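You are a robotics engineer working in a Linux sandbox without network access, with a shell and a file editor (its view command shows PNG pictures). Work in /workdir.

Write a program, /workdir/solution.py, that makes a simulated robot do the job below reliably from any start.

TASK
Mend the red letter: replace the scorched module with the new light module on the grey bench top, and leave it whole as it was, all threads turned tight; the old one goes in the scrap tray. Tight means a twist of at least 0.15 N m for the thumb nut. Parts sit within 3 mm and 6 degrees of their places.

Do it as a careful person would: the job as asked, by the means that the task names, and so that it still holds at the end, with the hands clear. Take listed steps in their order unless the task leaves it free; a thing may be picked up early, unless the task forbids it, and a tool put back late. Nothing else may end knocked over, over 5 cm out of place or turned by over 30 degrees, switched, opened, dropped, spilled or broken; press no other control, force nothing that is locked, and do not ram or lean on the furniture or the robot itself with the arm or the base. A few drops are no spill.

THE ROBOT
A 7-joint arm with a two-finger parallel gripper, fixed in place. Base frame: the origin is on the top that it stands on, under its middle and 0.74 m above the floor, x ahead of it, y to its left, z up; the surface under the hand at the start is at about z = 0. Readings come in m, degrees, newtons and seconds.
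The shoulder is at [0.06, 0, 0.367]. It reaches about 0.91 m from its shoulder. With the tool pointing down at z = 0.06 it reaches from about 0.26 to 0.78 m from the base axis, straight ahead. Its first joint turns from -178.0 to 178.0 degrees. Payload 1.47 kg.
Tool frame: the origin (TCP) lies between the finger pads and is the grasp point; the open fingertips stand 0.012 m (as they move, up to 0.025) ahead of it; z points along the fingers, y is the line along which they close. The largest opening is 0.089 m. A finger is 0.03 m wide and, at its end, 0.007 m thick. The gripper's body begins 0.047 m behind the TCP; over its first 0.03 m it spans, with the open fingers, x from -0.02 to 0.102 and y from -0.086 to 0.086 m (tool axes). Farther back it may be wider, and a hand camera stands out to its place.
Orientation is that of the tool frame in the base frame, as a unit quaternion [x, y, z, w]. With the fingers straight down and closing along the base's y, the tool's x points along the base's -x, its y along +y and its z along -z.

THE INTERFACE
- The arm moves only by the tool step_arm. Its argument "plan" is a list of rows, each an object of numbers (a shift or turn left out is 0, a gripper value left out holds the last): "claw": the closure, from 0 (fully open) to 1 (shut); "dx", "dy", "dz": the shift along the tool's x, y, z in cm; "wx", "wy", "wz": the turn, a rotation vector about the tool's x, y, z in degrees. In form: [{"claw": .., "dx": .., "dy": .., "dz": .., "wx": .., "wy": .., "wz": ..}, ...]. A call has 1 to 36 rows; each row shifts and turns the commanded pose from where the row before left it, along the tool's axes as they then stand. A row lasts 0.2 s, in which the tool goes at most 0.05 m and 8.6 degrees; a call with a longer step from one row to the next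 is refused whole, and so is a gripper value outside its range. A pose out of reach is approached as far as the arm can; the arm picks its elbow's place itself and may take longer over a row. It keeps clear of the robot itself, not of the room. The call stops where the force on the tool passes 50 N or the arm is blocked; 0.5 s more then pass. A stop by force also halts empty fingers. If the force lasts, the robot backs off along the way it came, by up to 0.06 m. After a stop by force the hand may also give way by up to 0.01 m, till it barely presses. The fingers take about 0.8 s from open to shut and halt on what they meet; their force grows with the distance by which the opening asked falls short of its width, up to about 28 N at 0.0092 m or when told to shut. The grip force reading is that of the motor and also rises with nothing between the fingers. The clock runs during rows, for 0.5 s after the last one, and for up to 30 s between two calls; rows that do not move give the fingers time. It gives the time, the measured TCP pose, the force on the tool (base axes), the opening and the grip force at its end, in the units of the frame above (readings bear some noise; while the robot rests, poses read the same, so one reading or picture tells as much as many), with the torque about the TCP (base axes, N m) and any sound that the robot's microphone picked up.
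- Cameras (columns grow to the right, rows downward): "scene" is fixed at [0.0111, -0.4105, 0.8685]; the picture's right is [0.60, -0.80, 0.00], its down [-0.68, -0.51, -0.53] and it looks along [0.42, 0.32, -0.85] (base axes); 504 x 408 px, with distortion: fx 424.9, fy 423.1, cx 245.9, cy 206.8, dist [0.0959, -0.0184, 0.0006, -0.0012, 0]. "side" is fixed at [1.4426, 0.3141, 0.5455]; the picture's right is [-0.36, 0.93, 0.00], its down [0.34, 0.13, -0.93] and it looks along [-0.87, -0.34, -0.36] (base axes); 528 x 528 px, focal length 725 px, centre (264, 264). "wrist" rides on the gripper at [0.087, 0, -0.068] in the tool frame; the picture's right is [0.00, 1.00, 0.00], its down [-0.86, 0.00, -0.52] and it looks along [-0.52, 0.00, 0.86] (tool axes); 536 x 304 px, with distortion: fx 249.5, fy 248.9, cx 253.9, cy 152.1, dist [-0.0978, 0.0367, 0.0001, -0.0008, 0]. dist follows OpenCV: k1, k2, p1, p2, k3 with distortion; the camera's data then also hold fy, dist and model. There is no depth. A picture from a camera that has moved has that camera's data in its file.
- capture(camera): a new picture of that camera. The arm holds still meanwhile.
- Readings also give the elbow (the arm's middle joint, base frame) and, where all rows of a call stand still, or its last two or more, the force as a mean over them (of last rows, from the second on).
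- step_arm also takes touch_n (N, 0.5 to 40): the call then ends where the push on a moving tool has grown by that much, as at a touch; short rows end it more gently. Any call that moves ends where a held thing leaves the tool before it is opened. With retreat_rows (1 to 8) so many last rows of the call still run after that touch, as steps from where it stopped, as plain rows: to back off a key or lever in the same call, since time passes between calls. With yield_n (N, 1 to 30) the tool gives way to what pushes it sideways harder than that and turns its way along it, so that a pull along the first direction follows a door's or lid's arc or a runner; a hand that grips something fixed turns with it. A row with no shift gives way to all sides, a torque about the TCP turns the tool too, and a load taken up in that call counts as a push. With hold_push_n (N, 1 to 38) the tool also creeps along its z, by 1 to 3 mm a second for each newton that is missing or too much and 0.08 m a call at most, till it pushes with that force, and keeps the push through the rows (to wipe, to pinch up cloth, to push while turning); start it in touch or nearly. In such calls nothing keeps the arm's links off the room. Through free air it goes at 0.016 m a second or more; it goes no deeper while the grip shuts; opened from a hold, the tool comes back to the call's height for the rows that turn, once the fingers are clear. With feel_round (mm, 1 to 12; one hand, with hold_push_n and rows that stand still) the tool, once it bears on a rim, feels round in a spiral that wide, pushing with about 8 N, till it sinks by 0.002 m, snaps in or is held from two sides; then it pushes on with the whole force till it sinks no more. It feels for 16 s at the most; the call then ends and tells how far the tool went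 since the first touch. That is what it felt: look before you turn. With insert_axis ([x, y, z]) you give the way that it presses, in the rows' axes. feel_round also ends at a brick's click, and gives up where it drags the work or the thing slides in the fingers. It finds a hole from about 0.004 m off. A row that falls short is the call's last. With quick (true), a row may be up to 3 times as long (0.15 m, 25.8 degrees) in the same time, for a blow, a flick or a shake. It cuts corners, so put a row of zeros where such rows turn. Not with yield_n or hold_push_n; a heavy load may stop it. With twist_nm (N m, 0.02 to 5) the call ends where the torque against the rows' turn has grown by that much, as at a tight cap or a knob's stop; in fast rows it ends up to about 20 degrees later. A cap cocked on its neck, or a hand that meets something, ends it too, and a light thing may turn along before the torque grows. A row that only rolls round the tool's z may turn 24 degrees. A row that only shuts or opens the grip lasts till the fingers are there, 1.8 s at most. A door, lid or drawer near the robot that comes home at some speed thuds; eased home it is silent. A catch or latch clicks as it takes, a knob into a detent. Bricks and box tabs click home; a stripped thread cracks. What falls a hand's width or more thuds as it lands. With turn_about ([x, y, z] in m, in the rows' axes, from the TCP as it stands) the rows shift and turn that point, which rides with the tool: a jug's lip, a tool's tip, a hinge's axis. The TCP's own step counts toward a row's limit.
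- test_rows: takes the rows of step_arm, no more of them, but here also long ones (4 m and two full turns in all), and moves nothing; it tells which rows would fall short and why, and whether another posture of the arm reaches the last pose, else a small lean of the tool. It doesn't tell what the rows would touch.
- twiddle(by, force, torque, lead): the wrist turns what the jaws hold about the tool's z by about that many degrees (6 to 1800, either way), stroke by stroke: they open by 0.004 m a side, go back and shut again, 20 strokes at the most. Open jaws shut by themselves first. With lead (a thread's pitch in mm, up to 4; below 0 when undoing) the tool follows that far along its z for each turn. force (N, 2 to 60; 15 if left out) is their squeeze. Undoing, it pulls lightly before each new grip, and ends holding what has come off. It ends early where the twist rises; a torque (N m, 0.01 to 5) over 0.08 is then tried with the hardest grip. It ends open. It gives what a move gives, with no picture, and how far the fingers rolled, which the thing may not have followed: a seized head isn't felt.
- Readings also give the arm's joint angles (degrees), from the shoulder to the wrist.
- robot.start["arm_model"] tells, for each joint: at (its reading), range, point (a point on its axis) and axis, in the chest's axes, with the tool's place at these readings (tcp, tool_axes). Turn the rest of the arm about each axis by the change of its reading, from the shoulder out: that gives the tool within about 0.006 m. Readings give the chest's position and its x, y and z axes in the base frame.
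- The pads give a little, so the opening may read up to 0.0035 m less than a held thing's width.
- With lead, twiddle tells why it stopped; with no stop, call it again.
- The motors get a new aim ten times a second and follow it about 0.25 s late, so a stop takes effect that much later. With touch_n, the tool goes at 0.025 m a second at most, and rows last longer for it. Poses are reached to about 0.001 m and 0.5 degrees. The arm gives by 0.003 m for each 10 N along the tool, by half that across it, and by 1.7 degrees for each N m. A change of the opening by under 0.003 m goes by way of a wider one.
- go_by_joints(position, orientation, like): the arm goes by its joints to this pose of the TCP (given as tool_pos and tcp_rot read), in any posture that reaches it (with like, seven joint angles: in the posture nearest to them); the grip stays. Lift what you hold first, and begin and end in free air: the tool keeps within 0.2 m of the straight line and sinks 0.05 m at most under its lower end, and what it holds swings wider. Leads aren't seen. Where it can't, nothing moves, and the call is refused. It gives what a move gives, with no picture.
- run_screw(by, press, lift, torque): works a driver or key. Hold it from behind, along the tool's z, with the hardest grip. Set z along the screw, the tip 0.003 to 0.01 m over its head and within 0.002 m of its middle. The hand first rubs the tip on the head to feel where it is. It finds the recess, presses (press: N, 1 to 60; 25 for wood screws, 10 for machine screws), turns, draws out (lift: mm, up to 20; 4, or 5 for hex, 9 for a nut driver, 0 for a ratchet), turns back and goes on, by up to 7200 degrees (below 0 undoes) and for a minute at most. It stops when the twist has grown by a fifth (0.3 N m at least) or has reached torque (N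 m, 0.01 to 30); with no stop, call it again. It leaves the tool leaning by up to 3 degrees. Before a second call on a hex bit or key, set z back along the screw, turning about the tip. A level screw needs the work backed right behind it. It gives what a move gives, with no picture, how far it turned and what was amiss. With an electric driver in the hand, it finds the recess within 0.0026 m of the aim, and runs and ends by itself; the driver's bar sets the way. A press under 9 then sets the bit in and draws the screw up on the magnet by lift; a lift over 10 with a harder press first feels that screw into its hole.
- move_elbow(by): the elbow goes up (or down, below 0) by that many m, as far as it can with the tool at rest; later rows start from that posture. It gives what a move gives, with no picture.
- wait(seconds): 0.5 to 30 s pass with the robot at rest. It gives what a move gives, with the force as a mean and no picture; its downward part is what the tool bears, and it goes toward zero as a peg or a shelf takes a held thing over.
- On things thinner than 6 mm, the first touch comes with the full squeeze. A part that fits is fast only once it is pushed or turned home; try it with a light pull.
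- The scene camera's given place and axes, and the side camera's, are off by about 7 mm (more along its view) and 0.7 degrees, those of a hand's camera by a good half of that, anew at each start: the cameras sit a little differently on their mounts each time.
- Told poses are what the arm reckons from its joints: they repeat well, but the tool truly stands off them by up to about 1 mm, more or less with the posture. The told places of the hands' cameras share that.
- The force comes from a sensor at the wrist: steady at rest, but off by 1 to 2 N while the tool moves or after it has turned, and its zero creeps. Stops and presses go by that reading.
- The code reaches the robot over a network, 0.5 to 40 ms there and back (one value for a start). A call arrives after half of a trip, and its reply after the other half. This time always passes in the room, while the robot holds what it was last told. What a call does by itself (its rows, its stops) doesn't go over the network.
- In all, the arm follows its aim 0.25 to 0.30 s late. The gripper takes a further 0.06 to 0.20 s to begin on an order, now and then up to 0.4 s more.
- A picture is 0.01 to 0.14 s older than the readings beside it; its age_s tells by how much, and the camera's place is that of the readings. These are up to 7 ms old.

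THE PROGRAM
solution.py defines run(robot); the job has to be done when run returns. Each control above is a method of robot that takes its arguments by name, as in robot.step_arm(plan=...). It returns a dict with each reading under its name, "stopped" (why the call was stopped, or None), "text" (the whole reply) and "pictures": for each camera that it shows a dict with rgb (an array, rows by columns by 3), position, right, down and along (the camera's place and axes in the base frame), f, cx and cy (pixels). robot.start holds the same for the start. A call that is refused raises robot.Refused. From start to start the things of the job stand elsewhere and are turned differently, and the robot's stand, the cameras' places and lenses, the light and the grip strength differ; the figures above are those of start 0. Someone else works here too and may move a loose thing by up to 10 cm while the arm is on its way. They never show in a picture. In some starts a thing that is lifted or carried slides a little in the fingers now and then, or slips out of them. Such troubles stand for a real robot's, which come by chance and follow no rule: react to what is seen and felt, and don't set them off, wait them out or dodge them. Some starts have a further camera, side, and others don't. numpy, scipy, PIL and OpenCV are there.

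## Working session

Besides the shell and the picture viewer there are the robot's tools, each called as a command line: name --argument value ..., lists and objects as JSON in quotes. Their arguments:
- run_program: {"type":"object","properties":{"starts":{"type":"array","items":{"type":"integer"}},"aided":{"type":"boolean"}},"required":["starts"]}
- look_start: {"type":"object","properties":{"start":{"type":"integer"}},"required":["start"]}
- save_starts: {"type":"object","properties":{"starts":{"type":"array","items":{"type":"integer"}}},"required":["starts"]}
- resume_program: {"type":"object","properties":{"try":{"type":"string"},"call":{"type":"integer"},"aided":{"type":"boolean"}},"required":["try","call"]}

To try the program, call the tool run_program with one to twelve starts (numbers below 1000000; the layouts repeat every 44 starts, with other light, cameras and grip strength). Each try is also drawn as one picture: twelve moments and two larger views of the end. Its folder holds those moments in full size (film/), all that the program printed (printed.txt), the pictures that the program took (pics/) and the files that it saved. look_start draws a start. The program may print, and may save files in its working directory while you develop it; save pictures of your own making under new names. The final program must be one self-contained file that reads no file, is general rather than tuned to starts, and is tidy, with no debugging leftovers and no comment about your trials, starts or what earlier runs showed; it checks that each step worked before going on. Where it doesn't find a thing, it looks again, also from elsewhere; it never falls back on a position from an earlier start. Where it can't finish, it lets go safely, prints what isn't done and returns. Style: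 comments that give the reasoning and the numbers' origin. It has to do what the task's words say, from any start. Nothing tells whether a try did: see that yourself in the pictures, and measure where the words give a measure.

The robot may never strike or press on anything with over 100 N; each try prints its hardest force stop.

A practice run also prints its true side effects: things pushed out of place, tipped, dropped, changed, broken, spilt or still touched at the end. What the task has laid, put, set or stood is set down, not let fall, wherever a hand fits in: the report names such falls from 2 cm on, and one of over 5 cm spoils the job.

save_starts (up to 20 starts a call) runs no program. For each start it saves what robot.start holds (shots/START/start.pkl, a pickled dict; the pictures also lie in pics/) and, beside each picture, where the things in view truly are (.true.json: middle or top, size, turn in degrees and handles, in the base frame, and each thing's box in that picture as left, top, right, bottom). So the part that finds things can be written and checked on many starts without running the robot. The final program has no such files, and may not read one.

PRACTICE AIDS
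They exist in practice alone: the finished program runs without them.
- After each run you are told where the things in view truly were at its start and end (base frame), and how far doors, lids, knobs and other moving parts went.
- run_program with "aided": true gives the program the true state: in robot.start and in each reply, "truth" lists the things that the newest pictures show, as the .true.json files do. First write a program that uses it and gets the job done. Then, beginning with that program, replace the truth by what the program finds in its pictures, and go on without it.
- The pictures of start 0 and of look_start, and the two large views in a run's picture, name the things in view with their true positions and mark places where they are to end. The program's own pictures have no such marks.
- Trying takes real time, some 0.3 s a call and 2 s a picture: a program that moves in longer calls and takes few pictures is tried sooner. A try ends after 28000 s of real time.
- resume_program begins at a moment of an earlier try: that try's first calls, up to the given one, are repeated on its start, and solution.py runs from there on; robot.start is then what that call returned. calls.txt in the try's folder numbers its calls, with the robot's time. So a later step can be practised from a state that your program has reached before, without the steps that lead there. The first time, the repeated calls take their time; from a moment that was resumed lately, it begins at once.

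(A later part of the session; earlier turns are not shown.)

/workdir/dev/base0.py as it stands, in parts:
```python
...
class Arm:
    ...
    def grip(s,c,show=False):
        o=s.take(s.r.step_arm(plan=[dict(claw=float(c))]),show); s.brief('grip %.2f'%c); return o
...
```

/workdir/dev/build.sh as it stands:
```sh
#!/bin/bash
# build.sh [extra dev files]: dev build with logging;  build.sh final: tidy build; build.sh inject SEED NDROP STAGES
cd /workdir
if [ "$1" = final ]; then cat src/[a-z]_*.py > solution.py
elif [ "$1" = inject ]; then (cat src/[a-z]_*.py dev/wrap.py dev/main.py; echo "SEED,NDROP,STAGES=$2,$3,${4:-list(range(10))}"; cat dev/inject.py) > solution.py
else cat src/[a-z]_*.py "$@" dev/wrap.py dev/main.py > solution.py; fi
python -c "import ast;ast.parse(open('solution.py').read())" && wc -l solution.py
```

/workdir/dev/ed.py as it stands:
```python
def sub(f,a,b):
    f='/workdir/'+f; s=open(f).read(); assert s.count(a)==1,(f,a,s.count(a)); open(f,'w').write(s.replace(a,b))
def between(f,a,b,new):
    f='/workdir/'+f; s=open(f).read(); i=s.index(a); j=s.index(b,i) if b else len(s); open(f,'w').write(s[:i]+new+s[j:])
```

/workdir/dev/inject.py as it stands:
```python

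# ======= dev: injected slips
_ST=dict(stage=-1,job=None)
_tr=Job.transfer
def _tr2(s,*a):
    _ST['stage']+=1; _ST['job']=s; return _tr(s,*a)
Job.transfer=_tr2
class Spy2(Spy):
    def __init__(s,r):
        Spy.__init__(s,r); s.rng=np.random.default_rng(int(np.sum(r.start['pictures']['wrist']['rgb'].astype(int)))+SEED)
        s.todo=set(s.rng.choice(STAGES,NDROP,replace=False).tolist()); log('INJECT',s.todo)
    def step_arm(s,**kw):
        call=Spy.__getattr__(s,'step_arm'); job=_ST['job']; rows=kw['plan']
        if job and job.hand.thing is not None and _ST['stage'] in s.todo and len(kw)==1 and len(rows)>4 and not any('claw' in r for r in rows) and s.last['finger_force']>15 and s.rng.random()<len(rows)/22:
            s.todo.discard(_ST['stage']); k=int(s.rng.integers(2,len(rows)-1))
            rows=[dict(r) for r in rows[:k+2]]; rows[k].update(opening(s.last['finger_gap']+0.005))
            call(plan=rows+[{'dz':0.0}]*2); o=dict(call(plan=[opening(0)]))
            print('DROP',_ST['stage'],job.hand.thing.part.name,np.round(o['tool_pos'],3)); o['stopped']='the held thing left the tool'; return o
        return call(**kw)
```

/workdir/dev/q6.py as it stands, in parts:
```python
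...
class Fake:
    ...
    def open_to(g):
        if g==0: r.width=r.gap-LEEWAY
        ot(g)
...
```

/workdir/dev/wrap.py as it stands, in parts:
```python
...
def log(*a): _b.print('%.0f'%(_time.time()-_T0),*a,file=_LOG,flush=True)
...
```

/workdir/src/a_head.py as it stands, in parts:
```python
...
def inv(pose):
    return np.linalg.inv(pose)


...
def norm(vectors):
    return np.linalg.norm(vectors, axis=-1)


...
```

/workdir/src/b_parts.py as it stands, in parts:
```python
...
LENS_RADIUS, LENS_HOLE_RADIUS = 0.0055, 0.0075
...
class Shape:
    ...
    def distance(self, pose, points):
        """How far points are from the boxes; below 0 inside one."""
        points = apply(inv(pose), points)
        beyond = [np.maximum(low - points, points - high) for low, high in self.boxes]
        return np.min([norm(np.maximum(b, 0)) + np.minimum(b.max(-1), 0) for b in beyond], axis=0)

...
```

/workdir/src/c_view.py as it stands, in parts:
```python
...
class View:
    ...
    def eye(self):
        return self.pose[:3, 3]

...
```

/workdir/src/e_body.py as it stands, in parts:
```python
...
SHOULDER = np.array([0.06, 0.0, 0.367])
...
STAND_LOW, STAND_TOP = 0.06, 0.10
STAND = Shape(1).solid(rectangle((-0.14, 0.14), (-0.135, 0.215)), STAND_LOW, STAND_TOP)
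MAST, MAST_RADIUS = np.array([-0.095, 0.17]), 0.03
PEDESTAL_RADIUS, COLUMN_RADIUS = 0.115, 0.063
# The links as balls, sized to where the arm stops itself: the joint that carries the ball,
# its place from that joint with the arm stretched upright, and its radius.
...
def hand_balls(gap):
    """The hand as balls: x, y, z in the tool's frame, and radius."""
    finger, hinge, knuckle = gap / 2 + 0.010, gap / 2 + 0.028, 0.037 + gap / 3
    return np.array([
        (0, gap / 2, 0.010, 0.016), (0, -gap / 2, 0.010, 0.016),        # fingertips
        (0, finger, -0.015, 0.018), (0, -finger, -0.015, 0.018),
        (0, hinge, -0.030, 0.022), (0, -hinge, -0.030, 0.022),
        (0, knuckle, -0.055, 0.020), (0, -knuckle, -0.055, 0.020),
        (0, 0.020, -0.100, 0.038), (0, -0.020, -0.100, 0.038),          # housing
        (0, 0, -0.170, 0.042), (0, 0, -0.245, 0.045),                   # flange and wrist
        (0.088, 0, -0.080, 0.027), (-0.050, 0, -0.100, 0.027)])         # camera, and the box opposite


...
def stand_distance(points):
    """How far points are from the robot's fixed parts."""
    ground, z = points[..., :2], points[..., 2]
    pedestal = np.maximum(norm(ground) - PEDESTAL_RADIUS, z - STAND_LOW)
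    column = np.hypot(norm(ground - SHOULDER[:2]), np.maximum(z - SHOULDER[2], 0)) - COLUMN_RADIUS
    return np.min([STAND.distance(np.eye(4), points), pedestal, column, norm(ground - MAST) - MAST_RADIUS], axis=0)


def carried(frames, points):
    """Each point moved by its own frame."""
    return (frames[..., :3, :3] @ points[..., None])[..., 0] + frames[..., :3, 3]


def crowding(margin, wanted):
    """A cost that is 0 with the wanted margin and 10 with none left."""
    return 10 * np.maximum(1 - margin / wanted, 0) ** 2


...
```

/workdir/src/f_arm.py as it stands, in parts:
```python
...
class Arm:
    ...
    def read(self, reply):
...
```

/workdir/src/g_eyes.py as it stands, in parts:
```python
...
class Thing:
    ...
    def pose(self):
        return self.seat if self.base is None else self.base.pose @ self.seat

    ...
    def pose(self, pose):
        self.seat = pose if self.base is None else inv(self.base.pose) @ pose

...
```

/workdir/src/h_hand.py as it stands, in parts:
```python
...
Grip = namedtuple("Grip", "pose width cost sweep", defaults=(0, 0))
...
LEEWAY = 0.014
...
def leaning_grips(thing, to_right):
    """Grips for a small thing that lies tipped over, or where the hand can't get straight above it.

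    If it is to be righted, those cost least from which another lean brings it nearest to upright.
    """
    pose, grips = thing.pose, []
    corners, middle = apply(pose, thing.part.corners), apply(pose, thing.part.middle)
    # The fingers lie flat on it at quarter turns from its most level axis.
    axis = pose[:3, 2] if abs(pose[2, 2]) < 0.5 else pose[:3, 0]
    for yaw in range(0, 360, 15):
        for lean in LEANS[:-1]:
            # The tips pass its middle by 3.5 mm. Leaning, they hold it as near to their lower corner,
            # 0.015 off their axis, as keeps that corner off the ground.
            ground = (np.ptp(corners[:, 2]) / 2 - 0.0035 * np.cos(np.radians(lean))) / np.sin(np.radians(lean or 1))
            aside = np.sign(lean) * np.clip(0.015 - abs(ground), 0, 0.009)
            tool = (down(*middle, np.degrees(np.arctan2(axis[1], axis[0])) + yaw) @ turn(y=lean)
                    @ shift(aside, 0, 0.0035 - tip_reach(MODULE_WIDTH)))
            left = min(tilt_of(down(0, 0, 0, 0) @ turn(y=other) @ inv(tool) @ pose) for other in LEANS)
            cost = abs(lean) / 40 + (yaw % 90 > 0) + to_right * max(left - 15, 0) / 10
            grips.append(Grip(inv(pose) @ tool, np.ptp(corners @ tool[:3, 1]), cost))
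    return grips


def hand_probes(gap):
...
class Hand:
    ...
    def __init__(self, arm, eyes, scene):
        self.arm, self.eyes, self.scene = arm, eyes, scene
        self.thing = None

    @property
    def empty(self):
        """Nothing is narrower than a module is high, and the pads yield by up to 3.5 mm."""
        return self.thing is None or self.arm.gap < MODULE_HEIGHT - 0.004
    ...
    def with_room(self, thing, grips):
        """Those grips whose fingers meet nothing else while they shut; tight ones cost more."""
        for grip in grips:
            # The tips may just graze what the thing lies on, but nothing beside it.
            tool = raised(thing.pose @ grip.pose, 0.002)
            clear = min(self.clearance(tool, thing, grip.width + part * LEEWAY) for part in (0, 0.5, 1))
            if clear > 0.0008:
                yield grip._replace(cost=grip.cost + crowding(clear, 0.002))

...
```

```bash
cd /workdir && sed -n '440,1375p' runs/026_start248/log.txt | grep ">> \|FOUND\|left the\|UNSEEN\|fallen [5-9]\|held\|go_b.*t50[0-5]" | grep -v "look_round\|>> grasp\|>> pick\|>> set_down" | sed -e 's/ F \[[^]]*\] T \[[^]]*\]//' | cut -c1-150 | head -90
```

```text
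773 >> shut_on
778 >> bring scrap tray(630.0 -23.9 -0.0 y170.7 t0.0)
783 #270 go_b  t500 (479.7 -149.8 137.8 y52.9 t25.2) g18.0/28 q [37, 35, -69, 136, -95, -24, 28] 
785 #271 go_b  t501 (548.9 -166.1 140.9 y32.0 t33.4) g18.0/28 q [32, 36, -59, 130, -79, -15, 40] 
786 #272 go_b  t502 (597.2 -175.6 146.6 y8.4 t37.4) g18.0/28 q [25, 34, -47, 125, -63, -2, 52] 
787 #273 go_b  t504 (634.3 -149.7 149.9 y-52.1 t28.8) g10.9/2 q [12, 32, -24, 114, -31, 22, 74] {'heard': 'thud'}
788 #274 go_b  t505 (635.2 -132.0 149.6 y-65.3 t23.6) g0.0/22 q [9, 32, -19, 112, -22, 28, 78] {'stopped': 'the held thing left the tool; the commande
788 >> let_go
791 >> find_loose scorched module(639.1 -143.6 122.1 y114.3 t23.4)
791 >> poses_of_small scorched module(639.1 -143.6 122.1 y114.3 t23.4)
823    fallen 8 [ 691. -172.   10.] (694.6 -167.9 7.6 y137.9 t88.0) tilt 88 share 0.84
823    FOUND scorched module (694.6 -167.9 7.6 y137.9 t88.0) tilt 88 mid [ 690.88 -172.02    7.83]
823 >> fetch scorched module(694.6 -167.9 7.6 y137.9 t88.0)
832 >> shut_on
834 >> find_again scorched module(694.6 -167.9 7.6 y137.9 t88.0)
834 >> find_loose scorched module(694.6 -167.9 7.6 y137.9 t88.0)
836 >> poses_of_small scorched module(694.6 -167.9 7.6 y137.9 t88.0)
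876    fallen 8 [ 693. -170.   10.] (696.6 -165.9 7.9 y137.5 t88.9) tilt 89 share 0.85
876    FOUND scorched module (696.6 -165.9 7.9 y137.5 t88.9) tilt 89 mid [ 692.86 -170.      7.98]
886 >> shut_on
889 >> find_again scorched module(696.6 -165.9 7.9 y137.5 t88.9)
889 >> find_loose scorched module(696.6 -165.9 7.9 y137.5 t88.9)
891 >> poses_of_small scorched module(696.6 -165.9 7.9 y137.5 t88.9)
932    fallen 8 [ 695. -168.   10.] (698.3 -164.1 7.9 y136.8 t88.5) tilt 88 share 0.88
932    FOUND scorched module (698.3 -164.1 7.9 y136.8 t88.5) tilt 88 mid [ 694.5  -168.08    8.03]
940 >> shut_on
942 >> find_again scorched module(698.3 -164.1 7.9 y136.8 t88.5)
942 >> find_loose scorched module(698.3 -164.1 7.9 y136.8 t88.5)
944 >> poses_of_small scorched module(698.3 -164.1 7.9 y136.8 t88.5)
985    fallen 8 [ 696. -166.   10.] (700.4 -162.0 7.9 y136.8 t89.1) tilt 89 share 0.88
985    FOUND scorched module (700.4 -162.0 7.9 y136.8 t89.1) tilt 89 mid [ 696.59 -165.98    8.  ]
994 >> shut_on
997 >> find_again scorched module(700.4 -162.0 7.9 y136.8 t89.1)
997 >> find_loose scorched module(700.4 -162.0 7.9 y136.8 t89.1)
998 >> poses_of_small scorched module(700.4 -162.0 7.9 y136.8 t89.1)
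1041    fallen 8 [ 699. -164.   10.] (702.4 -160.0 7.8 y136.7 t88.7) tilt 89 share 0.86
1041    FOUND scorched module (702.4 -160.0 7.8 y136.7 t88.7) tilt 89 mid [ 698.62 -164.04    7.94]
1050 >> shut_on
1052 >> find_again scorched module(702.4 -160.0 7.8 y136.7 t88.7)
1052 >> find_loose scorched module(702.4 -160.0 7.8 y136.7 t88.7)
1053 >> poses_of_small scorched module(702.4 -160.0 7.8 y136.7 t88.7)
1102    fallen 8 [ 701. -162.   10.] (704.6 -157.8 7.7 y136.1 t88.3) tilt 88 share 0.87
1102    FOUND scorched module (704.6 -157.8 7.7 y136.1 t88.3) tilt 88 mid [ 700.81 -161.76    7.89]
1110 >> shut_on
1112 >> find_again scorched module(704.6 -157.8 7.7 y136.1 t88.3)
1112 >> find_loose scorched module(704.6 -157.8 7.7 y136.1 t88.3)
1113 >> poses_of_small scorched module(704.6 -157.8 7.7 y136.1 t88.3)
1162    fallen 8 [ 703. -160.   10.] (706.5 -155.8 7.7 y135.6 t88.3) tilt 88 share 0.87
1162    FOUND scorched module (706.5 -155.8 7.7 y135.6 t88.3) tilt 88 mid [ 702.7  -159.71    7.89]
1162 >> fetch scorched module(706.5 -155.8 7.7 y135.6 t88.3)
1170 >> shut_on
1171 >> find_again scorched module(706.5 -155.8 7.7 y135.6 t88.3)
1171 >> find_loose scorched module(706.5 -155.8 7.7 y135.6 t88.3)
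1173 >> poses_of_small scorched module(706.5 -155.8 7.7 y135.6 t88.3)
1211    fallen 8 [ 704. -158.   10.] (708.1 -153.9 7.7 y135.6 t88.0) tilt 88 share 0.86
1211    FOUND scorched module (708.1 -153.9 7.7 y135.6 t88.0) tilt 88 mid [ 704.22 -157.78    7.86]
1220 >> shut_on
1222 >> find_again scorched module(708.1 -153.9 7.7 y135.6 t88.0)
1222 >> find_loose scorched module(708.1 -153.9 7.7 y135.6 t88.0)
1223 >> poses_of_small scorched module(708.1 -153.9 7.7 y135.6 t88.0)
1267    fallen 8 [ 706. -157.   10.] (709.5 -152.7 7.8 y135.5 t88.1) tilt 88 share 0.87
1267    FOUND scorched module (709.5 -152.7 7.8 y135.5 t88.1) tilt 88 mid [ 705.68 -156.58    7.98]
1274 >> shut_on
1276 >> find_again scorched module(709.5 -152.7 7.8 y135.5 t88.1)
1276 >> find_loose scorched module(709.5 -152.7 7.8 y135.5 t88.1)
1277 >> poses_of_small scorched module(709.5 -152.7 7.8 y135.5 t88.1)
1316    fallen 8 [ 707. -155.   10.] (711.2 -150.9 7.8 y134.9 t88.5) tilt 89 share 0.86
1316    FOUND scorched module (711.2 -150.9 7.8 y134.9 t88.5) tilt 89 mid [ 707.28 -154.78    7.96]
1323 >> shut_on
1325 >> find_again scorched module(711.2 -150.9 7.8 y134.9 t88.5)
1325 >> find_loose scorched module(711.2 -150.9 7.8 y134.9 t88.5)
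1326 >> poses_of_small scorched module(711.2 -150.9 7.8 y134.9 t88.5)
1366    fallen 8 [ 709. -153.   10.] (713.1 -149.1 7.7 y135.0 t88.4) tilt 88 share 0.86
1366    FOUND scorched module (713.1 -149.1 7.7 y135.0 t88.4) tilt 88 mid [ 709.19 -152.96    7.81]
1373 >> shut_on
1375 >> find_again scorched module(713.1 -149.1 7.7 y135.0 t88.4)
1375 >> find_loose scorched module(713.1 -149.1 7.7 y135.0 t88.4)
1376 >> poses_of_small scorched module(713.1 -149.1 7.7 y135.0 t88.4)
1413    fallen 7 [ 711. -151.   10.] (715.0 -147.2 8.0 y135.2 t89.4) tilt 89 share 0.88
1413    FOUND scorched module (715.0 -147.2 8.0 y135.2 t89.4) tilt 89 mid [ 711.08 -151.1     8.03]
1420 >> shut_on
1422 >> find_again scorched module(715.0 -147.2 8.0 y135.2 t89.4)
1422 >> find_loose scorched module(715.0 -147.2 8.0 y135.2 t89.4)
1424 >> poses_of_small scorched module(715.0 -147.2 8.0 y135.2 t89.4)
1462    fallen 8 [ 712. -149.   10.] (716.1 -145.5 7.7 y134.9 t88.6) tilt 89 share 0.86
1462    FOUND scorched module (716.1 -145.5 7.7 y134.9 t88.6) tilt 89 mid [ 712.25 -149.41    7.88]
1462 >> fetch scorched module(716.1 -145.5 7.7 y134.9 t88.6)
1470 >> shut_on
1472 >> find_again scorched module(716.1 -145.5 7.7 y134.9 t88.6)
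1472 >> find_loose scorched module(716.1 -145.5 7.7 y134.9 t88.6)
```

```bash
cd /workdir && awk '$1>=823 && $1<=834' runs/026_start248/log.txt | sed -e 's/ q \[[^]]*\]//' | tail -11 | cut -c1-170; grep -A2 ">> shut_on" runs/026_start248/log.txt | awk '$1>=830 && $1<=1570' | grep -o "g[0-9.]*/[0-9]*" | tr '\n' ' '; awk '$1>=1500 && $1<=1579' runs/026_start248/log.txt | grep "FOUND\|held\|confirm"| cut -c1-170
```

```text
827    plan_rows n114 cost 0.68 worst 0.09 opt 32 1.1s
830 #297 step n=20 t555 (678.0 -161.2 66.1 y-42.5 t15.8) F [-0.88, 0.59, 1.25] T [-0.09, -0.12, 0.01] g25.8/0 
830 #298 test_rows {'n': 2} {}
831 #299 step n=3 t556 (679.7 -161.9 62.4 y-42.0 t16.3) F [-0.93, 0.79, 1.27] T [-0.07, -0.13, 0.02] g25.8/0 
832 #300 step touch_n=4 n=9 t559 (686.1 -167.7 28.5 y-42.0 t15.8) F [-0.2, 0.2, 0.2] T [-0.02, -0.03, 0.01] g25.8/0 
832 >> shut_on
833 #301 step n=1 t560 (686.2 -167.6 28.5 y-42.0 t15.8) F [-0.01, 0.05, -0.01] T [0.0, -0.01, 0.0] g16.3/28 
833 #302 step n=1 t561 (686.2 -167.6 28.4 y-42.0 t15.8) F [-0.02, 0.05, -0.07] T [-0.01, -0.01, 0.0] g25.5/0 
834 #303 step n=3 t562 (677.9 -160.1 67.1 y-42.0 t16.1) F [-0.18, 0.23, 0.21] T [-0.03, 0.01, -0.01] g25.5/0 
834 >> find_again scorched module(694.6 -167.9 7.6 y137.9 t88.0)
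834 >> find_loose scorched module(694.6 -167.9 7.6 y137.9 t88.0)
g16.3/28 g25.5/0 g16.3/28 g25.5/0 g16.3/28 g25.5/0 g16.3/28 g25.5/0 g16.3/28 g25.5/0 g16.3/28 g25.5/0 g16.3/28 g25.5/0 g16.3/28 g25.5/0 g16.3/28 g25.5/0 g16.3/28 g25.2/0 g16.3/28 g25.5/0 g16.3/28 g25.5/0 g16.3/28 g25.5/0 g36.0/28 g36.0/28 1525    FOUND scorched module (717.7 -144.4 7.9 y134.9 t88.7) tilt 89 mid [ 713.81 -148.28    7.99]
1539    held scorched module moved [0. 0. 0.] [0. 0. 0.] share 0.50 (634.1 -20.3 53.6 y125.7 t88.6) true
1539    confirm scrap tray (630.0 -23.9 -0.0 y170.7 t0.0) -> (630.9 -20.9 -0.0 y170.6 t0.0) share 0.73 
1545    confirm scrap tray (630.9 -20.9 -0.0 y170.6 t0.0) -> (630.9 -20.9 -0.0 y170.6 t0.0) share 0.44 UNSEEN
1579    FOUND scorched module (635.1 -17.5 11.7 y125.7 t89.7) tilt 90 mid [630.62 -20.68  11.77]
```

```bash
cd /workdir && python - <<'E'
import cv2,numpy as np,glob
a=cv2.imread('start0/pics/000_side.png'); b=cv2.imread('start0/pics/000_scene.png')
a=cv2.resize(a[20:330,60:400],None,fx=2,fy=2); b=cv2.resize(b[20:330,60:400],None,fx=2,fy=2)
cv2.imwrite('/tmp/a.png',np.hstack([a,b]))
E
```

```text
(no output)
```

View /tmp/a.png

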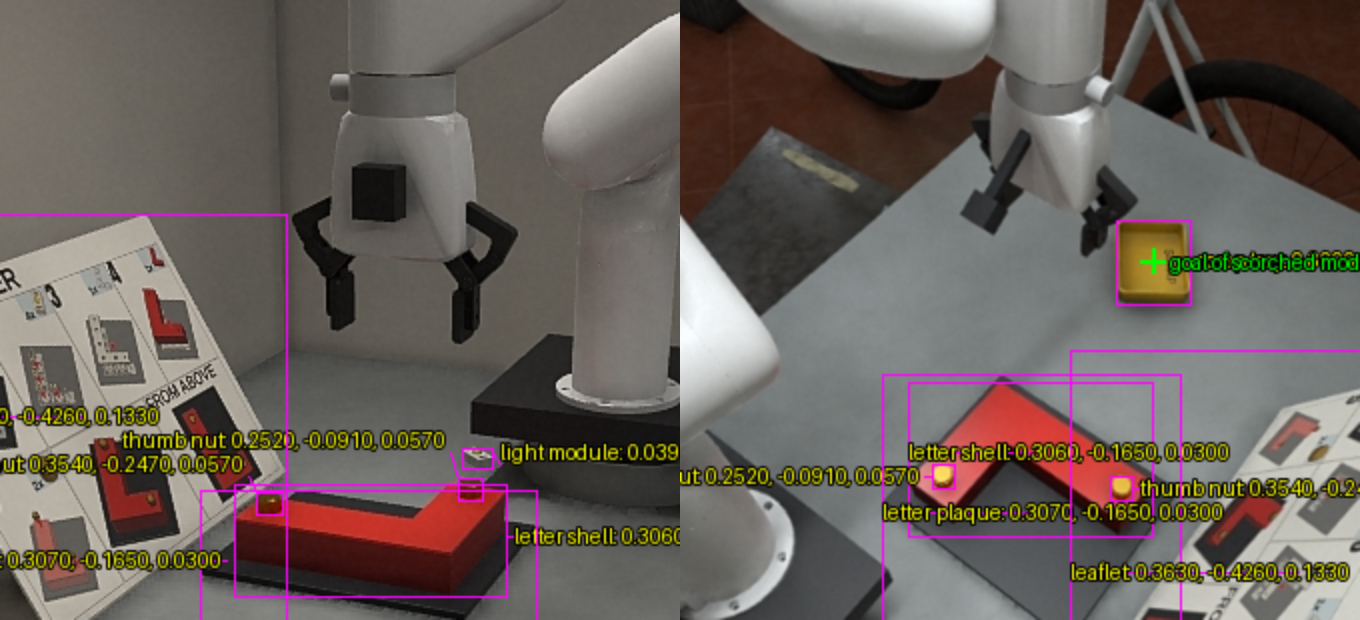

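```bash
cd /workdir && cat > /tmp/e3.py <<'E'
exec(open('/workdir/dev/ed.py').read())
sub('src/e_body.py',"PEDESTAL_RADIUS, COLUMN_RADIUS = 0.115, 0.063\n","""# The arm keeps further off the foot of its column than off the rest.
PEDESTAL_RADIUS, COLUMN_RADIUS, FOOT_RADIUS, FOOT_TOP = 0.115, 0.063, 0.08, 0.15
""")
sub('src/e_body.py',"(-0.050, 0, -0.100, 0.027)","(-0.040, 0, -0.100, 0.027)")
between('src/e_body.py','''    pedestal = np.maximum(''','''

def carried''','''    off_axis = norm(ground - SHOULDER[:2])
    return np.min([STAND.distance(np.eye(4), points), norm(ground - MAST) - MAST_RADIUS,
                   np.maximum(norm(ground) - PEDESTAL_RADIUS, z - STAND_LOW),
                   np.hypot(np.maximum(off_axis - FOOT_RADIUS, 0), np.maximum(z - FOOT_TOP, 0)),
                   np.hypot(off_axis, np.maximum(z - SHOULDER[2], 0)) - COLUMN_RADIUS], axis=0)
''')
sub('src/h_hand.py','''            cost = abs(lean) / 40 + (yaw % 90 > 0) + to_right * max(left - 15, 0) / 10
            grips.append(Grip(inv(pose) @ tool, np.ptp(corners @ tool[:3, 1]), cost))
''','''            # Between top and underside a module is held by the tip of its lens.
            on_lens = abs(tool[:3, 1] @ pose[:3, 2])
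            cost = abs(lean) / 40 + (yaw % 90 > 0) + 2 * on_lens + to_right * max(left - 15, 0) / 10
            grips.append(Grip(inv(pose) @ tool, np.ptp(corners @ tool[:3, 1]) + on_lens * LENS_RADIUS, cost))
''')
sub('src/h_hand.py','''        self.thing = None

    @property''','''        self.thing = None
        # The lines along which the fingers have shut in vain since they last held something.
        self.misses = []

    @property''')
sub('src/h_hand.py','''while they shut; tight ones cost more."""''','''while they shut. Tight ones and failed ones cost more."""''')
sub('src/h_hand.py','''                yield grip._replace(cost=grip.cost + crowding(clear, 0.002))''',
'''                failures = sum(abs(tool[:3, 1] @ miss) > 0.95 for miss in self.misses)
                yield grip._replace(cost=grip.cost + crowding(clear, 0.002) + failures)''')
sub('src/h_hand.py','''                    return grip
                self.arm.open_to(grip.width + LEEWAY)
''','''                    self.misses = []
                    return grip
                self.arm.open_to(grip.width + LEEWAY)
            self.misses.append(end[:3, 1])
''')
E
python /tmp/e3.py; (OMP_NUM_THREADS=1 python dev/q6.py 3 28 2 0 7 43 38 4 & OMP_NUM_THREADS=1 python dev/q6.py 3 22 31 19 11 1 24 32; wait) 2>&1 | tail -20;  sed -n '1375,1400p' runs/026_start248/log.txt | cut -c1-150 | grep -v "^[0-9]* *fit\|cap"
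```

```text
22 0     0     2JJJJc4.0 0JJJJ 0JJ   0JJJJ 0     0     0     0     0     0     sim 599 cpu 20s
28 0JJ   1JJJJ 3JJJJc4.0 0JJJJJJJJ 0     0     1c1.0 0     0     0     1     0     sim 636 cpu 29s
31 0JJ   1     2JJJJc4.0 0JJJJ 0JJ   0JJJJ 0JJJJJJJJc0.4 0     0     0     0     0     sim 623 cpu 28s
 2 0JJ   0     2JJJJc4.0 0JJJJ 0     0JJJJ 0     0JJJJ 0     0     0JJJJ 0     sim 593 cpu 21s
19 0     0     0JJJJ 0JJJJ 0     0     1c1.7 0     0     0     1     0     sim 534 cpu 24s
 0 0     0     0JJJJc1.0 0JJJJ 0     0J    3c1.7 0JJJJ 0     0     1JJJJ 0     sim 580 cpu 29s
11 0     0     0JJJJ 0JJJJ 0     1JJJJ 2JJJJJJJJc0.4 0JJJJ 0     0     0JJJJ 0     sim 568 cpu 28s
 7 0     0     0     0     0     0     2c0.7 0     0     0     0     0     sim 547 cpu 20s
 1 0     0     0JJJJ 0JJJJ 0     0     1JJJJc2.1 0     0     0     1JJJJ 0     sim 584 cpu 26s
43 0     0     0JJJJc4.0 0JJJJJJ 0     0JJJJ 1c1.6 2     0     0     0     0     sim 621 cpu 26s
24 0     0     0JJJJc4.0 0JJJJ 0JJ   0JJJJ 0     0     0     0     0     0     sim 602 cpu 19s
38 0     0     0JJJJc4.0 0JJJJ 0     1JJ   0c1.4 0JJJJ 0     0     6JJJJ 0     sim 616 cpu 27s
32 0JJJJJJJJJJJ 0     0JJJJc4.0 1JJJJ 1JJ   0JJ   0JJJJ 0JJJJ 0     0     0JJJJ 0     sim 607 cpu 23s
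 4 0     0     0JJJJc4.0 0JJJJ 0     1JJ   0     0JJJJ 0     0     6JJJJ 0     sim 586 cpu 20s
1579 >> fit_new_module
1579 >> find_on_bench light moduleNone
1579 >> bench_views
1580    search light module 0.51(231.9 -217.8 -0.0 y17.4 t0.0) 0.32(195.9 -139.8 -0.0 y110.0 t0.0) 1.0s
1581    search light module 0.66(11.9 -209.8 -0.0 y104.2 t0.0) 0.56(227.9 -215.8 -0.0 y110.0 t0.0) 0.56(181.9 -131.8 -0.0 y110.0 t0.0) 1.0s
1583    search light module 0.54(181.9 -137.8 -0.0 y46.3 t0.0) 0.44(9.9 -211.8 -0.0 y75.3 t0.0) 0.43(219.9 -215.8 -0.0 y173.7 t0.0) 1.1s
1584    search light module 0.66(9.9 -211.8 -0.0 y104.2 t0.0) 0.51(183.9 -141.8 -0.0 y17.4 t0.0) 0.48(227.9 -215.8 -0.0 y86.9 t0.0) 1.0s
1584    plan_rows n24 cost 0.87 worst 0.06 opt 16 0.4s
1589 #745 step n=32 t1542 (-6.7 -282.0 150.1 y88.1 t0.2) F [-1.75, 1.06, 2.77] T [-0.17, -0.21, -0.01] g88.7/0 q [-46, -25, -65, 163, -41, 35, -162] 
1590    search light module 0.73(11.9 -211.8 -0.0 y104.2 t0.0) 0.1s
1590 >> transfer light module(12.3 -210.8 -0.0 y94.9 t0.0) letter(253.9 -115.8 -0.0 y179.9 t0.0)
1590 >> fetch light module(12.3 -210.8 -0.0 y94.9 t0.0)
1590 >> pick light module(12.3 -210.8 -0.0 y94.9 t0.0)
1590 >> grasp light module(12.3 -210.8 -0.0 y94.9 t0.0)
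1591 #747 step n=1 t1543 (-6.6 -281.9 150.6 y88.1 t0.2) F [-1.46, 1.2, 2.81] T [-0.17, -0.22, 0.0] g31.6/0 q [-47, -25, -65, 163, -41, 36, -162] 
1591    plan_rows n2 cost 111.56 worst 9.96 opt 1 0.2s
1592    plan_joints cost 113.46 worst 9.96 opt 1 h 0.17 [-79. -22. -22. 139.  -9.  63. -10.] 1.2s
1594    plan_joints cost 114.31 worst 9.96 opt 1 h 0.20 [-121.  -30.   21.  167.   16.   42.  -29.] 1.2s
1595    plan_joints cost 113.79 worst 9.96 opt 1 h 0.22 [-100.  -34.   -3.  154.   -2.   60.  -16.] 1.3s
1596    plan_joints cost 120.49 worst 17.03 opt 1 h 0.25 [-127.  -35.   19.  135.   11.   78.  -29.] 1.2s
1597    plan_joints cost 134.30 worst 30.42 opt 1 h 0.27 [-77. -23. -25. 148. -12.  54.  -8.] 1.3s
1597 >> pick light module(12.3 -210.8 -0.0 y94.9 t0.0)
1597 >> grasp light module(12.3 -210.8 -0.0 y94.9 t0.0)
1599    plan_rows n144 cost 3.33 worst 1.45 opt 129 1.7s
```

```bash
cd /workdir && OMP_NUM_THREADS=1 python dev/q6.py 3 4 -v -r | sed -n '/screw the second/,$p' | cut -c1-110 | awk 'NR<26 || NR%5==0' | head -48
```

```text
screw the second thumb nut tight
      rows n24 cost 0.0 strain 0.0
    (256.0 -215.0 170.0 yaw 27.00 tilt 180.00) [ -8. -23. -45. 163. -27.  36. -55.] 0.0
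      rows n12 cost 1.3 strain 0.8
    (191.0 -240.0 77.9 yaw 135.00 tilt 180.00) [-47.   5. -12. 168.   8.   7. 158.] 0.5
    (191.0 -240.0 37.9 yaw 135.00 tilt 180.00) [-59.  18.   3. 165.  19.  -3. 150.] 0.6
    (191.0 -240.0 77.9 yaw 135.00 tilt 180.00) [-45.   5. -14. 168.   9.   7. 157.] 0.7
    (191.0 -240.0 105.0 yaw 135.00 tilt 180.00) [-42.  -4. -21. 169.  -5.  15. 167.] 0.5
      rows n72 cost 7.6 strain 5.7
      joints h0.17 cost 6.2 strain 3.0 [  34.   43.  -99.  152. -123.  -53.    9.]
    (232.5 -316.0 170.0 yaw 135.00 tilt 180.00) [-41.  -4. -21. 151.  -3.  33. 166.] 0.5
    J [-22.   8. -40. 151. -33.  11. 126.]
    J [ -4.  19. -60. 151. -63. -10.  87.]
    J [ 15.  31. -79. 152. -93. -32.  48.]
    J [  34.   43.  -99.  152. -123.  -53.    9.]
    (202.0 -141.0 108.9 yaw 60.00 tilt 180.00) [  27.   34.  -89.  163. -113.  -38.   -4.] 0.0
    (202.0 -141.0 89.9 yaw 60.00 tilt 180.00) [  20.   32.  -81.  164. -107.  -33.  -11.] 1.5
    (202.0 -141.0 87.8 yaw 0.00 tilt 180.00) [ 22.  42. -83. 165. -99. -42.  44.] 2.0
    (202.0 -141.0 87.8 yaw 60.00 tilt 180.00) [  19.   32.  -81.  164. -105.  -33.  -12.] 2.0
    (202.0 -141.0 87.4 yaw -60.00 tilt 180.00) [ 23.  48. -83. 166. -96. -48. 103.] 2.1
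    (202.0 -141.0 87.4 yaw 60.00 tilt 180.00) [  19.   33.  -81.  164. -105.  -34.  -12.] 2.1
    (202.0 -141.0 87.1 yaw -60.00 tilt 180.00) [ 23.  48. -83. 166. -96. -48. 103.] 2.2
    (202.0 -141.0 87.1 yaw 60.00 tilt 180.00) [  19.   34.  -81.  165. -104.  -34.  -13.] 2.2
    (202.0 -141.0 86.8 yaw -60.00 tilt 180.00) [ 23.  48. -83. 166. -96. -48. 102.] 2.3
    (202.0 -141.0 86.8 yaw 60.00 tilt 180.00) [  20.   34.  -81.  165. -103.  -35.  -13.] 2.3
    (202.0 -141.0 85.8 yaw -60.00 tilt 180.00) [ 23.  48. -82. 166. -95. -48. 102.] 2.5
    (202.0 -141.0 85.1 yaw 60.00 tilt 180.00) [  20.   37.  -81.  165. -101.  -37.  -15.] 2.7
    (202.0 -141.0 84.1 yaw -60.00 tilt 180.00) [ 23.  49. -82. 166. -94. -48. 102.] 2.9
    (202.0 -141.0 83.4 yaw 60.00 tilt 180.00) [ 20.  39. -81. 165. -99. -39. -17.] 3.1
    (202.0 -141.0 82.4 yaw -60.00 tilt 180.00) [ 22.  49. -81. 166. -94. -48. 101.] 3.3
    (256.0 -215.0 170.0 yaw 57.00 tilt 180.00) [  21.   49.  -91.  142. -119.  -59.   10.] 0.0
```

```bash
cd /workdir && dev/build.sh; cat > dev/sum.sh <<'E'
#!/bin/bash
# sum.sh run: counts of notable events
for d in /workdir/runs/$1_*; do f=$d/log.txt; echo "$(basename $d) slips $(grep -c 'left the tool' $f) loose $(grep -c '>> find_loose' $f) again $(grep -c '>> find_again' $f) unseen $(grep -c UNSEEN $f) short $(grep -c 'fall short\|out of reach' $f) refused $(grep -c REFUSED $f) fetch $(grep -c '>> fetch' $f) insert $(grep -c '>> insert' $f) rub $(grep -c hold_push $f) heard $(grep -o "'heard': '[a-z ]*" $f | cut -c11- | tr '\n' ,) maxF $(grep -o ' F \[[^]]*\]' $f | tr -d 'F[],' | awk '{m=sqrt($1*$1+$2*$2+$3*$3); if(m>M)M=m} END{printf "%.0f",M}')"; done
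E
chmod +x dev/sum.sh; dev/sum.sh 026
```

```text
2190 solution.py
026_start224 slips 0 loose 1 again 1 unseen 1 short 0 refused 1 fetch 10 insert 5 rub 3 heard  maxF 5
026_start226 slips 0 loose 0 again 0 unseen 0 short 0 refused 0 fetch 10 insert 5 rub 1 heard  maxF 6
026_start229 slips 0 loose 0 again 0 unseen 0 short 0 refused 0 fetch 10 insert 5 rub 1 heard  maxF 9
026_start233 slips 0 loose 0 again 0 unseen 0 short 0 refused 1 fetch 10 insert 5 rub 3 heard  maxF 8
026_start239 slips 0 loose 0 again 0 unseen 0 short 0 refused 0 fetch 10 insert 5 rub 1 heard  maxF 4
026_start241 slips 0 loose 0 again 0 unseen 0 short 0 refused 0 fetch 10 insert 5 rub 1 heard  maxF 4
026_start244 slips 0 loose 2 again 0 unseen 0 short 0 refused 0 fetch 11 insert 6 rub 4 heard  maxF 8
026_start247 slips 0 loose 0 again 0 unseen 0 short 0 refused 0 fetch 10 insert 5 rub 2 heard  maxF 4
026_start248 slips 2 loose 16 again 13 unseen 1 short 5 refused 2 fetch 14 insert 4 rub 2 heard thud, maxF 12
026_start249 slips 0 loose 0 again 0 unseen 0 short 0 refused 0 fetch 10 insert 5 rub 2 heard  maxF 10
026_start252 slips 0 loose 0 again 0 unseen 0 short 0 refused 1 fetch 10 insert 5 rub 3 heard  maxF 5
026_start258 slips 0 loose 1 again 0 unseen 1 short 0 refused 1 fetch 10 insert 5 rub 3 heard  maxF 8
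```

run_program --starts '[299,301,303,304,292,336,286,266,295,307,283,265]'

```text
start 299: the program ran to its end; ended at 1280 s after 713 calls; force stops 0; side effects: none; picture: runs/028_start299/film.png
truly, at the start (base frame, m): light module middle [0.062, -0.256, 0.008], turned 143.0 degrees; letter shell middle [0.206, -0.265, 0.03], turned -180.0 degrees; thumb nut middle [0.254, -0.347, 0.057], turned 180.0 degrees; thumb nut middle [0.152, -0.191, 0.057], turned 180.0 degrees; scrap tray top [0.575, -0.214, 0.004], turned 145.0 degrees; scrap tray middle [0.575, -0.214, 0.013], turned 145.0 degrees; letter plaque middle [0.208, -0.265, 0.03], turned -180.0 degrees
truly, at the end (base frame, m): light module middle [0.248, -0.245, 0.021], turned 89.0 degrees; letter shell middle [0.2, -0.262, 0.03], turned 179.0 degrees; thumb nut middle [0.246, -0.344, 0.057], turned 51.0 degrees; thumb nut middle [0.147, -0.186, 0.057], turned 11.0 degrees; scorched module middle [0.576, -0.213, 0.012], turned -156.0 degrees; scrap tray top [0.575, -0.214, 0.004], turned 145.0 degrees; letter plaque middle [0.201, -0.262, 0.03], turned 179.0 degrees; leaflet middle [0.204, -0.523, 0.133], turned -177.0 degrees; scrap tray middle [0.575, -0.214, 0.013], turned 145.0 degrees
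The letter is mended.

start 301: the program ran to its end; ended at 751 s after 411 calls; force stops 0; side effects: none; picture: runs/028_start301/film.png
truly, at the start (base frame, m): light module middle [0.281, 0.189, 0.008], turned -82.0 degrees; letter shell middle [0.315, 0.356, 0.03], turned -90.0 degrees; thumb nut middle [0.397, 0.404, 0.057], turned -90.0 degrees; thumb nut middle [0.241, 0.302, 0.057], turned -90.0 degrees; scrap tray top [0.143, 0.672, 0.004], turned -92.0 degrees; letter plaque middle [0.315, 0.358, 0.03], turned -90.0 degrees; scrap tray middle [0.143, 0.672, 0.013], turned -92.0 degrees
truly, at the end (base frame, m): light module middle [0.295, 0.4, 0.021], turned 1.0 degrees; letter shell middle [0.314, 0.353, 0.03], turned -89.0 degrees; thumb nut middle [0.395, 0.402, 0.057], turned 171.0 degrees; thumb nut middle [0.24, 0.297, 0.057], turned 169.0 degrees; scorched module middle [0.143, 0.672, 0.012], turned -63.0 degrees; scrap tray top [0.143, 0.672, 0.004], turned -92.0 degrees; letter plaque middle [0.314, 0.354, 0.03], turned -89.0 degrees; leaflet middle [0.565, 0.339, 0.133], turned -88.0 degrees; scrap tray middle [0.143, 0.672, 0.013], turned -92.0 degrees
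The letter is mended.

start 303: the program ran to its end; ended at 827 s after 459 calls; force stops 0; side effects: none; picture: runs/028_start303/film.png
truly, at the start (base frame, m): light module middle [0.164, -0.259, 0.008], turned 95.0 degrees; letter shell middle [0.306, -0.165, 0.03], turned 180.0 degrees; thumb nut middle [0.354, -0.247, 0.057], turned 180.0 degrees; thumb nut middle [0.252, -0.091, 0.057], turned 180.0 degrees; scrap tray top [0.627, -0.198, 0.004], turned -157.0 degrees; leaflet middle [0.39, -0.429, 0.133], turned 178.0 degrees; letter plaque middle [0.307, -0.165, 0.03], turned 180.0 degrees; scrap tray middle [0.627, -0.198, 0.013], turned -157.0 degrees
truly, at the end (base frame, m): light module middle [0.352, -0.145, 0.021], turned 90.0 degrees; letter shell middle [0.304, -0.162, 0.03], turned -180.0 degrees; thumb nut middle [0.353, -0.244, 0.057], turned 137.0 degrees; thumb nut middle [0.25, -0.089, 0.057], turned 138.0 degrees; scorched module middle [0.629, -0.197, 0.012], turned -38.0 degrees; scrap tray top [0.627, -0.198, 0.004], turned -157.0 degrees; letter plaque middle [0.306, -0.163, 0.03], turned -180.0 degrees; leaflet middle [0.39, -0.429, 0.133], turned 178.0 degrees; scrap tray middle [0.627, -0.198, 0.013], turned -157.0 degrees
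The letter is mended.

start 304: the program ran to its end; ended at 849 s after 467 calls; force stops 0; side effects: none; picture: runs/028_start304/film.png
truly, at the start (base frame, m): light module middle [0.033, -0.335, 0.008], turned 170.0 degrees; letter shell middle [0.256, -0.265, 0.03], turned 180.0 degrees; thumb nut middle [0.304, -0.347, 0.057], turned 180.0 degrees; thumb nut middle [0.202, -0.191, 0.057], turned 180.0 degrees; scrap tray top [0.565, -0.316, 0.004], turned -167.0 degrees; letter plaque middle [0.257, -0.265, 0.03], turned 180.0 degrees; leaflet middle [0.163, -0.52, 0.133], turned -176.0 degrees; scrap tray middle [0.565, -0.316, 0.013], turned -167.0 degrees
truly, at the end (base frame, m): light module middle [0.301, -0.245, 0.021], turned 91.0 degrees; letter shell middle [0.254, -0.265, 0.03], turned -179.0 degrees; thumb nut middle [0.303, -0.345, 0.057], turned 60.0 degrees; thumb nut middle [0.198, -0.191, 0.057], turned 52.0 degrees; scorched module middle [0.565, -0.316, 0.012], turned -47.0 degrees; scrap tray top [0.565, -0.316, 0.004], turned -167.0 degrees; letter plaque middle [0.255, -0.264, 0.03], turned -179.0 degrees; leaflet middle [0.163, -0.52, 0.133], turned -176.0 degrees; scrap tray middle [0.565, -0.316, 0.013], turned -167.0 degrees
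The letter is mended.

start 292: the program ran to its end; ended at 645 s after 342 calls; force stops 0; side effects: none; picture: runs/028_start292/film.png
truly, at the start (base frame, m): light module middle [0.014, -0.212, 0.008], turned -85.0 degrees; letter shell middle [0.256, -0.115, 0.03], turned 180.0 degrees; thumb nut middle [0.304, -0.197, 0.057], turned 180.0 degrees; thumb nut middle [0.202, -0.041, 0.057], turned 180.0 degrees; scrap tray top [0.629, -0.023, 0.004], turned 171.0 degrees; scrap tray middle [0.629, -0.023, 0.013], turned 171.0 degrees
truly, at the end (base frame, m): light module middle [0.304, -0.152, 0.021], turned -90.0 degrees; light module middle [0.025, -0.143, 0.008], turned -84.0 degrees; light module middle [0.299, -0.04, 0.021], turned -180.0 degrees; light module middle [0.244, -0.04, 0.021], turned -180.0 degrees; reflector plate middle [0.408, 0.172, 0.042], turned 15.0 degrees; letter shell middle [0.396, 0.126, 0.02], turned -180.0 degrees; thumb nut middle [0.232, -0.212, 0.017], turned 92.0 degrees; thumb nut middle [0.191, -0.138, 0.017], turned -39.0 degrees; scorched module middle [0.629, -0.021, 0.012], turned 111.0 degrees; scrap tray top [0.629, -0.023, 0.004], turned 171.0 degrees; letter plaque middle [0.257, -0.114, 0.03], turned -180.0 degrees; leaflet middle [0.226, -0.361, 0.133], turned 178.0 degrees
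Stopped, because the arm has no room for the move. Not done: fit the new module; put back the reflector plate; put back the shell; screw the first thumb nut tight; screw the second thumb nut tight; check the finished letter.

start 336: the program ran to its end; ended at 1007 s after 559 calls; force stops 0; side effects: none; picture: runs/028_start336/film.png
truly, at the start (base frame, m): light module middle [0.014, -0.212, 0.008], turned -85.0 degrees; letter shell middle [0.256, -0.115, 0.03], turned 180.0 degrees; thumb nut middle [0.304, -0.197, 0.057], turned 180.0 degrees; thumb nut middle [0.202, -0.041, 0.057], turned 180.0 degrees; scrap tray top [0.629, -0.023, 0.004], turned 171.0 degrees; leaflet middle [0.226, -0.361, 0.133], turned 178.0 degrees; letter plaque middle [0.257, -0.115, 0.03], turned 180.0 degrees
truly, at the end (base frame, m): light module middle [0.302, -0.096, 0.021], turned -90.0 degrees; letter shell middle [0.254, -0.115, 0.03], turned -180.0 degrees; thumb nut middle [0.302, -0.196, 0.057], turned -164.0 degrees; thumb nut middle [0.2, -0.04, 0.057], turned 20.0 degrees; scorched module middle [0.627, -0.023, 0.012], turned 170.0 degrees; scrap tray top [0.629, -0.023, 0.004], turned 171.0 degrees; letter plaque middle [0.255, -0.114, 0.03], turned -180.0 degrees; leaflet middle [0.226, -0.361, 0.133], turned 178.0 degrees; scrap tray middle [0.629, -0.023, 0.013], turned 171.0 degrees
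The letter is mended.

start 286: the program ran to its end; ended at 913 s after 529 calls; force stops 0; side effects: none; picture: runs/028_start286/film.png
truly, at the start (base frame, m): light module middle [0.089, -0.243, 0.008], turned -25.0 degrees; letter shell middle [0.256, -0.165, 0.03], turned 180.0 degrees; thumb nut middle [0.304, -0.247, 0.057], turned 180.0 degrees; thumb nut middle [0.202, -0.091, 0.057], turned 180.0 degrees; scrap tray top [0.508, -0.138, 0.004], turned -173.0 degrees; scrap tray middle [0.508, -0.138, 0.013], turned -173.0 degrees; letter plaque middle [0.257, -0.165, 0.03], turned 180.0 degrees; leaflet middle [0.235, -0.425, 0.133], turned -179.0 degrees
truly, at the end (base frame, m): light module middle [0.303, -0.147, 0.021], turned -91.0 degrees; letter shell middle [0.256, -0.165, 0.03], turned 179.0 degrees; thumb nut middle [0.301, -0.248, 0.057], turned 159.0 degrees; thumb nut middle [0.202, -0.09, 0.057], turned -129.0 degrees; scorched module middle [0.508, -0.135, 0.012], turned -114.0 degrees; scrap tray top [0.508, -0.138, 0.004], turned -173.0 degrees; letter plaque middle [0.256, -0.165, 0.03], turned 179.0 degrees; leaflet middle [0.235, -0.425, 0.133], turned -179.0 degrees; scrap tray middle [0.508, -0.138, 0.013], turned -173.0 degrees
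The letter is mended.

start 266: the program ran to its end; ended at 971 s after 552 calls; force stops 0; side effects: none; picture: runs/028_start266/film.png
truly, at the start (base frame, m): light module middle [0.302, 0.087, 0.008], turned -16.0 degrees; letter shell middle [0.256, -0.165, 0.03], turned 180.0 degrees; thumb nut middle [0.304, -0.247, 0.057], turned 180.0 degrees; thumb nut middle [0.202, -0.091, 0.057], turned 180.0 degrees; scrap tray top [0.474, -0.17, 0.004], turned 162.0 degrees; leaflet middle [0.231, -0.423, 0.133], turned -180.0 degrees; letter plaque middle [0.257, -0.165, 0.03], turned 180.0 degrees; scrap tray middle [0.474, -0.17, 0.013], turned 162.0 degrees
truly, at the end (base frame, m): light module middle [0.305, -0.145, 0.021], turned 90.0 degrees; letter shell middle [0.257, -0.162, 0.03], turned 179.0 degrees; thumb nut middle [0.304, -0.244, 0.057], turned -14.0 degrees; thumb nut middle [0.204, -0.087, 0.057], turned -40.0 degrees; scorched module middle [0.473, -0.173, 0.012], turned -138.0 degrees; scrap tray top [0.474, -0.17, 0.004], turned 162.0 degrees; letter plaque middle [0.259, -0.162, 0.03], turned 180.0 degrees; leaflet middle [0.231, -0.423, 0.133], turned -180.0 degrees; scrap tray middle [0.474, -0.17, 0.013], turned 162.0 degrees
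The letter is mended.

start 295: the program ran to its end; ended at 1023 s after 575 calls; force stops 0; side effects: none; picture: runs/028_start295/film.png
truly, at the start (base frame, m): light module middle [0.002, -0.204, 0.008], turned -10.0 degrees; letter shell middle [0.256, -0.165, 0.03], turned 180.0 degrees; thumb nut middle [0.304, -0.247, 0.057], turned 180.0 degrees; thumb nut middle [0.202, -0.091, 0.057], turned 180.0 degrees; scrap tray top [0.547, 0.006, 0.004], turned -151.0 degrees; scrap tray middle [0.547, 0.006, 0.013], turned -151.0 degrees; letter plaque middle [0.257, -0.165, 0.03], turned 180.0 degrees
truly, at the end (base frame, m): light module middle [0.303, -0.143, 0.021], turned 90.0 degrees; letter shell middle [0.255, -0.162, 0.03], turned -180.0 degrees; thumb nut middle [0.304, -0.243, 0.057], turned 43.0 degrees; thumb nut middle [0.201, -0.088, 0.057], turned -113.0 degrees; scorched module middle [0.546, 0.008, 0.012], turned 119.0 degrees; scrap tray top [0.547, 0.006, 0.004], turned -151.0 degrees; letter plaque middle [0.257, -0.162, 0.03], turned -180.0 degrees; leaflet middle [0.256, -0.412, 0.133], turned 178.0 degrees; scrap tray middle [0.547, 0.006, 0.013], turned -151.0 degrees
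The letter is mended.

start 307: the program ran to its end; ended at 972 s after 574 calls; force stops 0; side effects: none; picture: runs/028_start307/film.png
truly, at the start (base frame, m): light module middle [0.042, -0.153, 0.008], turned -179.0 degrees; letter shell middle [0.206, -0.265, 0.03], turned 180.0 degrees; thumb nut middle [0.254, -0.347, 0.057], turned 180.0 degrees; thumb nut middle [0.152, -0.191, 0.057], turned 180.0 degrees; scrap tray top [0.495, -0.298, 0.004], turned 144.0 degrees; leaflet middle [0.251, -0.512, 0.133], turned 177.0 degrees; letter plaque middle [0.207, -0.265, 0.03], turned 180.0 degrees
truly, at the end (base frame, m): light module middle [0.25, -0.249, 0.021], turned 87.0 degrees; letter shell middle [0.201, -0.264, 0.03], turned 176.0 degrees; thumb nut middle [0.244, -0.349, 0.057], turned 71.0 degrees; thumb nut middle [0.152, -0.187, 0.057], turned -9.0 degrees; scorched module middle [0.497, -0.297, 0.012], turned -127.0 degrees; scrap tray top [0.495, -0.298, 0.004], turned 144.0 degrees; letter plaque middle [0.203, -0.264, 0.03], turned 177.0 degrees; leaflet middle [0.251, -0.512, 0.133], turned 177.0 degrees; scrap tray middle [0.495, -0.298, 0.013], turned 144.0 degrees
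The letter is mended.

start 283: the program ran to its end; ended at 1042 s after 560 calls; force stops 0; side effects: none; picture: runs/028_start283/film.png
truly, at the start (base frame, m): light module middle [-0.012, -0.158, 0.008], turned 169.0 degrees; letter shell middle [0.206, -0.315, 0.03], turned 180.0 degrees; thumb nut middle [0.254, -0.397, 0.057], turned 180.0 degrees; thumb nut middle [0.152, -0.241, 0.057], turned 180.0 degrees; scrap tray top [0.435, -0.325, 0.004], turned 156.0 degrees; leaflet middle [0.195, -0.596, 0.133], turned 179.0 degrees; letter plaque middle [0.207, -0.315, 0.03], turned 180.0 degrees; scrap tray middle [0.435, -0.325, 0.013], turned 156.0 degrees
truly, at the end (base frame, m): light module middle [0.25, -0.302, 0.021], turned -94.0 degrees; letter shell middle [0.199, -0.317, 0.03], turned 176.0 degrees; thumb nut middle [0.242, -0.402, 0.057], turned 74.0 degrees; thumb nut middle [0.152, -0.239, 0.057], turned -99.0 degrees; scorched module middle [0.434, -0.323, 0.012], turned -114.0 degrees; scrap tray top [0.435, -0.325, 0.004], turned 156.0 degrees; letter plaque middle [0.202, -0.317, 0.03], turned 176.0 degrees; leaflet middle [0.195, -0.596, 0.133], turned 179.0 degrees; scrap tray middle [0.435, -0.325, 0.013], turned 156.0 degrees
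The letter is mended.

start 265: the program ran to its end; ended at 907 s after 500 calls; force stops 0; side effects: none; picture: runs/028_start265/film.png
truly, at the start (base frame, m): light module middle [0.091, -0.156, 0.008], turned 16.0 degrees; letter shell middle [0.356, -0.115, 0.03], turned 180.0 degrees; thumb nut middle [0.404, -0.197, 0.057], turned 180.0 degrees; thumb nut middle [0.302, -0.041, 0.057], turned 180.0 degrees; scrap tray top [0.632, -0.114, 0.004], turned -174.0 degrees; letter plaque middle [0.357, -0.115, 0.03], turned 180.0 degrees; scrap tray middle [0.632, -0.114, 0.013], turned -174.0 degrees
truly, at the end (base frame, m): light module middle [0.402, -0.156, 0.021], turned -90.0 degrees; light module middle [0.402, -0.101, 0.021], turned -89.0 degrees; light module middle [0.398, -0.045, 0.021], turned 180.0 degrees; light module middle [0.343, -0.045, 0.021], turned 180.0 degrees; reflector plate middle [0.354, -0.119, 0.026], turned -180.0 degrees; letter shell middle [0.354, -0.118, 0.03], turned 180.0 degrees; thumb nut middle [0.402, -0.201, 0.057], turned 76.0 degrees; thumb nut middle [0.3, -0.045, 0.057], turned 75.0 degrees; scorched module middle [0.63, -0.112, 0.012], turned 84.0 degrees; scrap tray top [0.632, -0.114, 0.004], turned -174.0 degrees; letter plaque middle [0.355, -0.119, 0.03], turned 180.0 degrees; leaflet middle [0.437, -0.374, 0.133], turned -176.0 degrees; scrap tray middle [0.632, -0.114, 0.013], turned -174.0 degrees
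The letter is mended.
```

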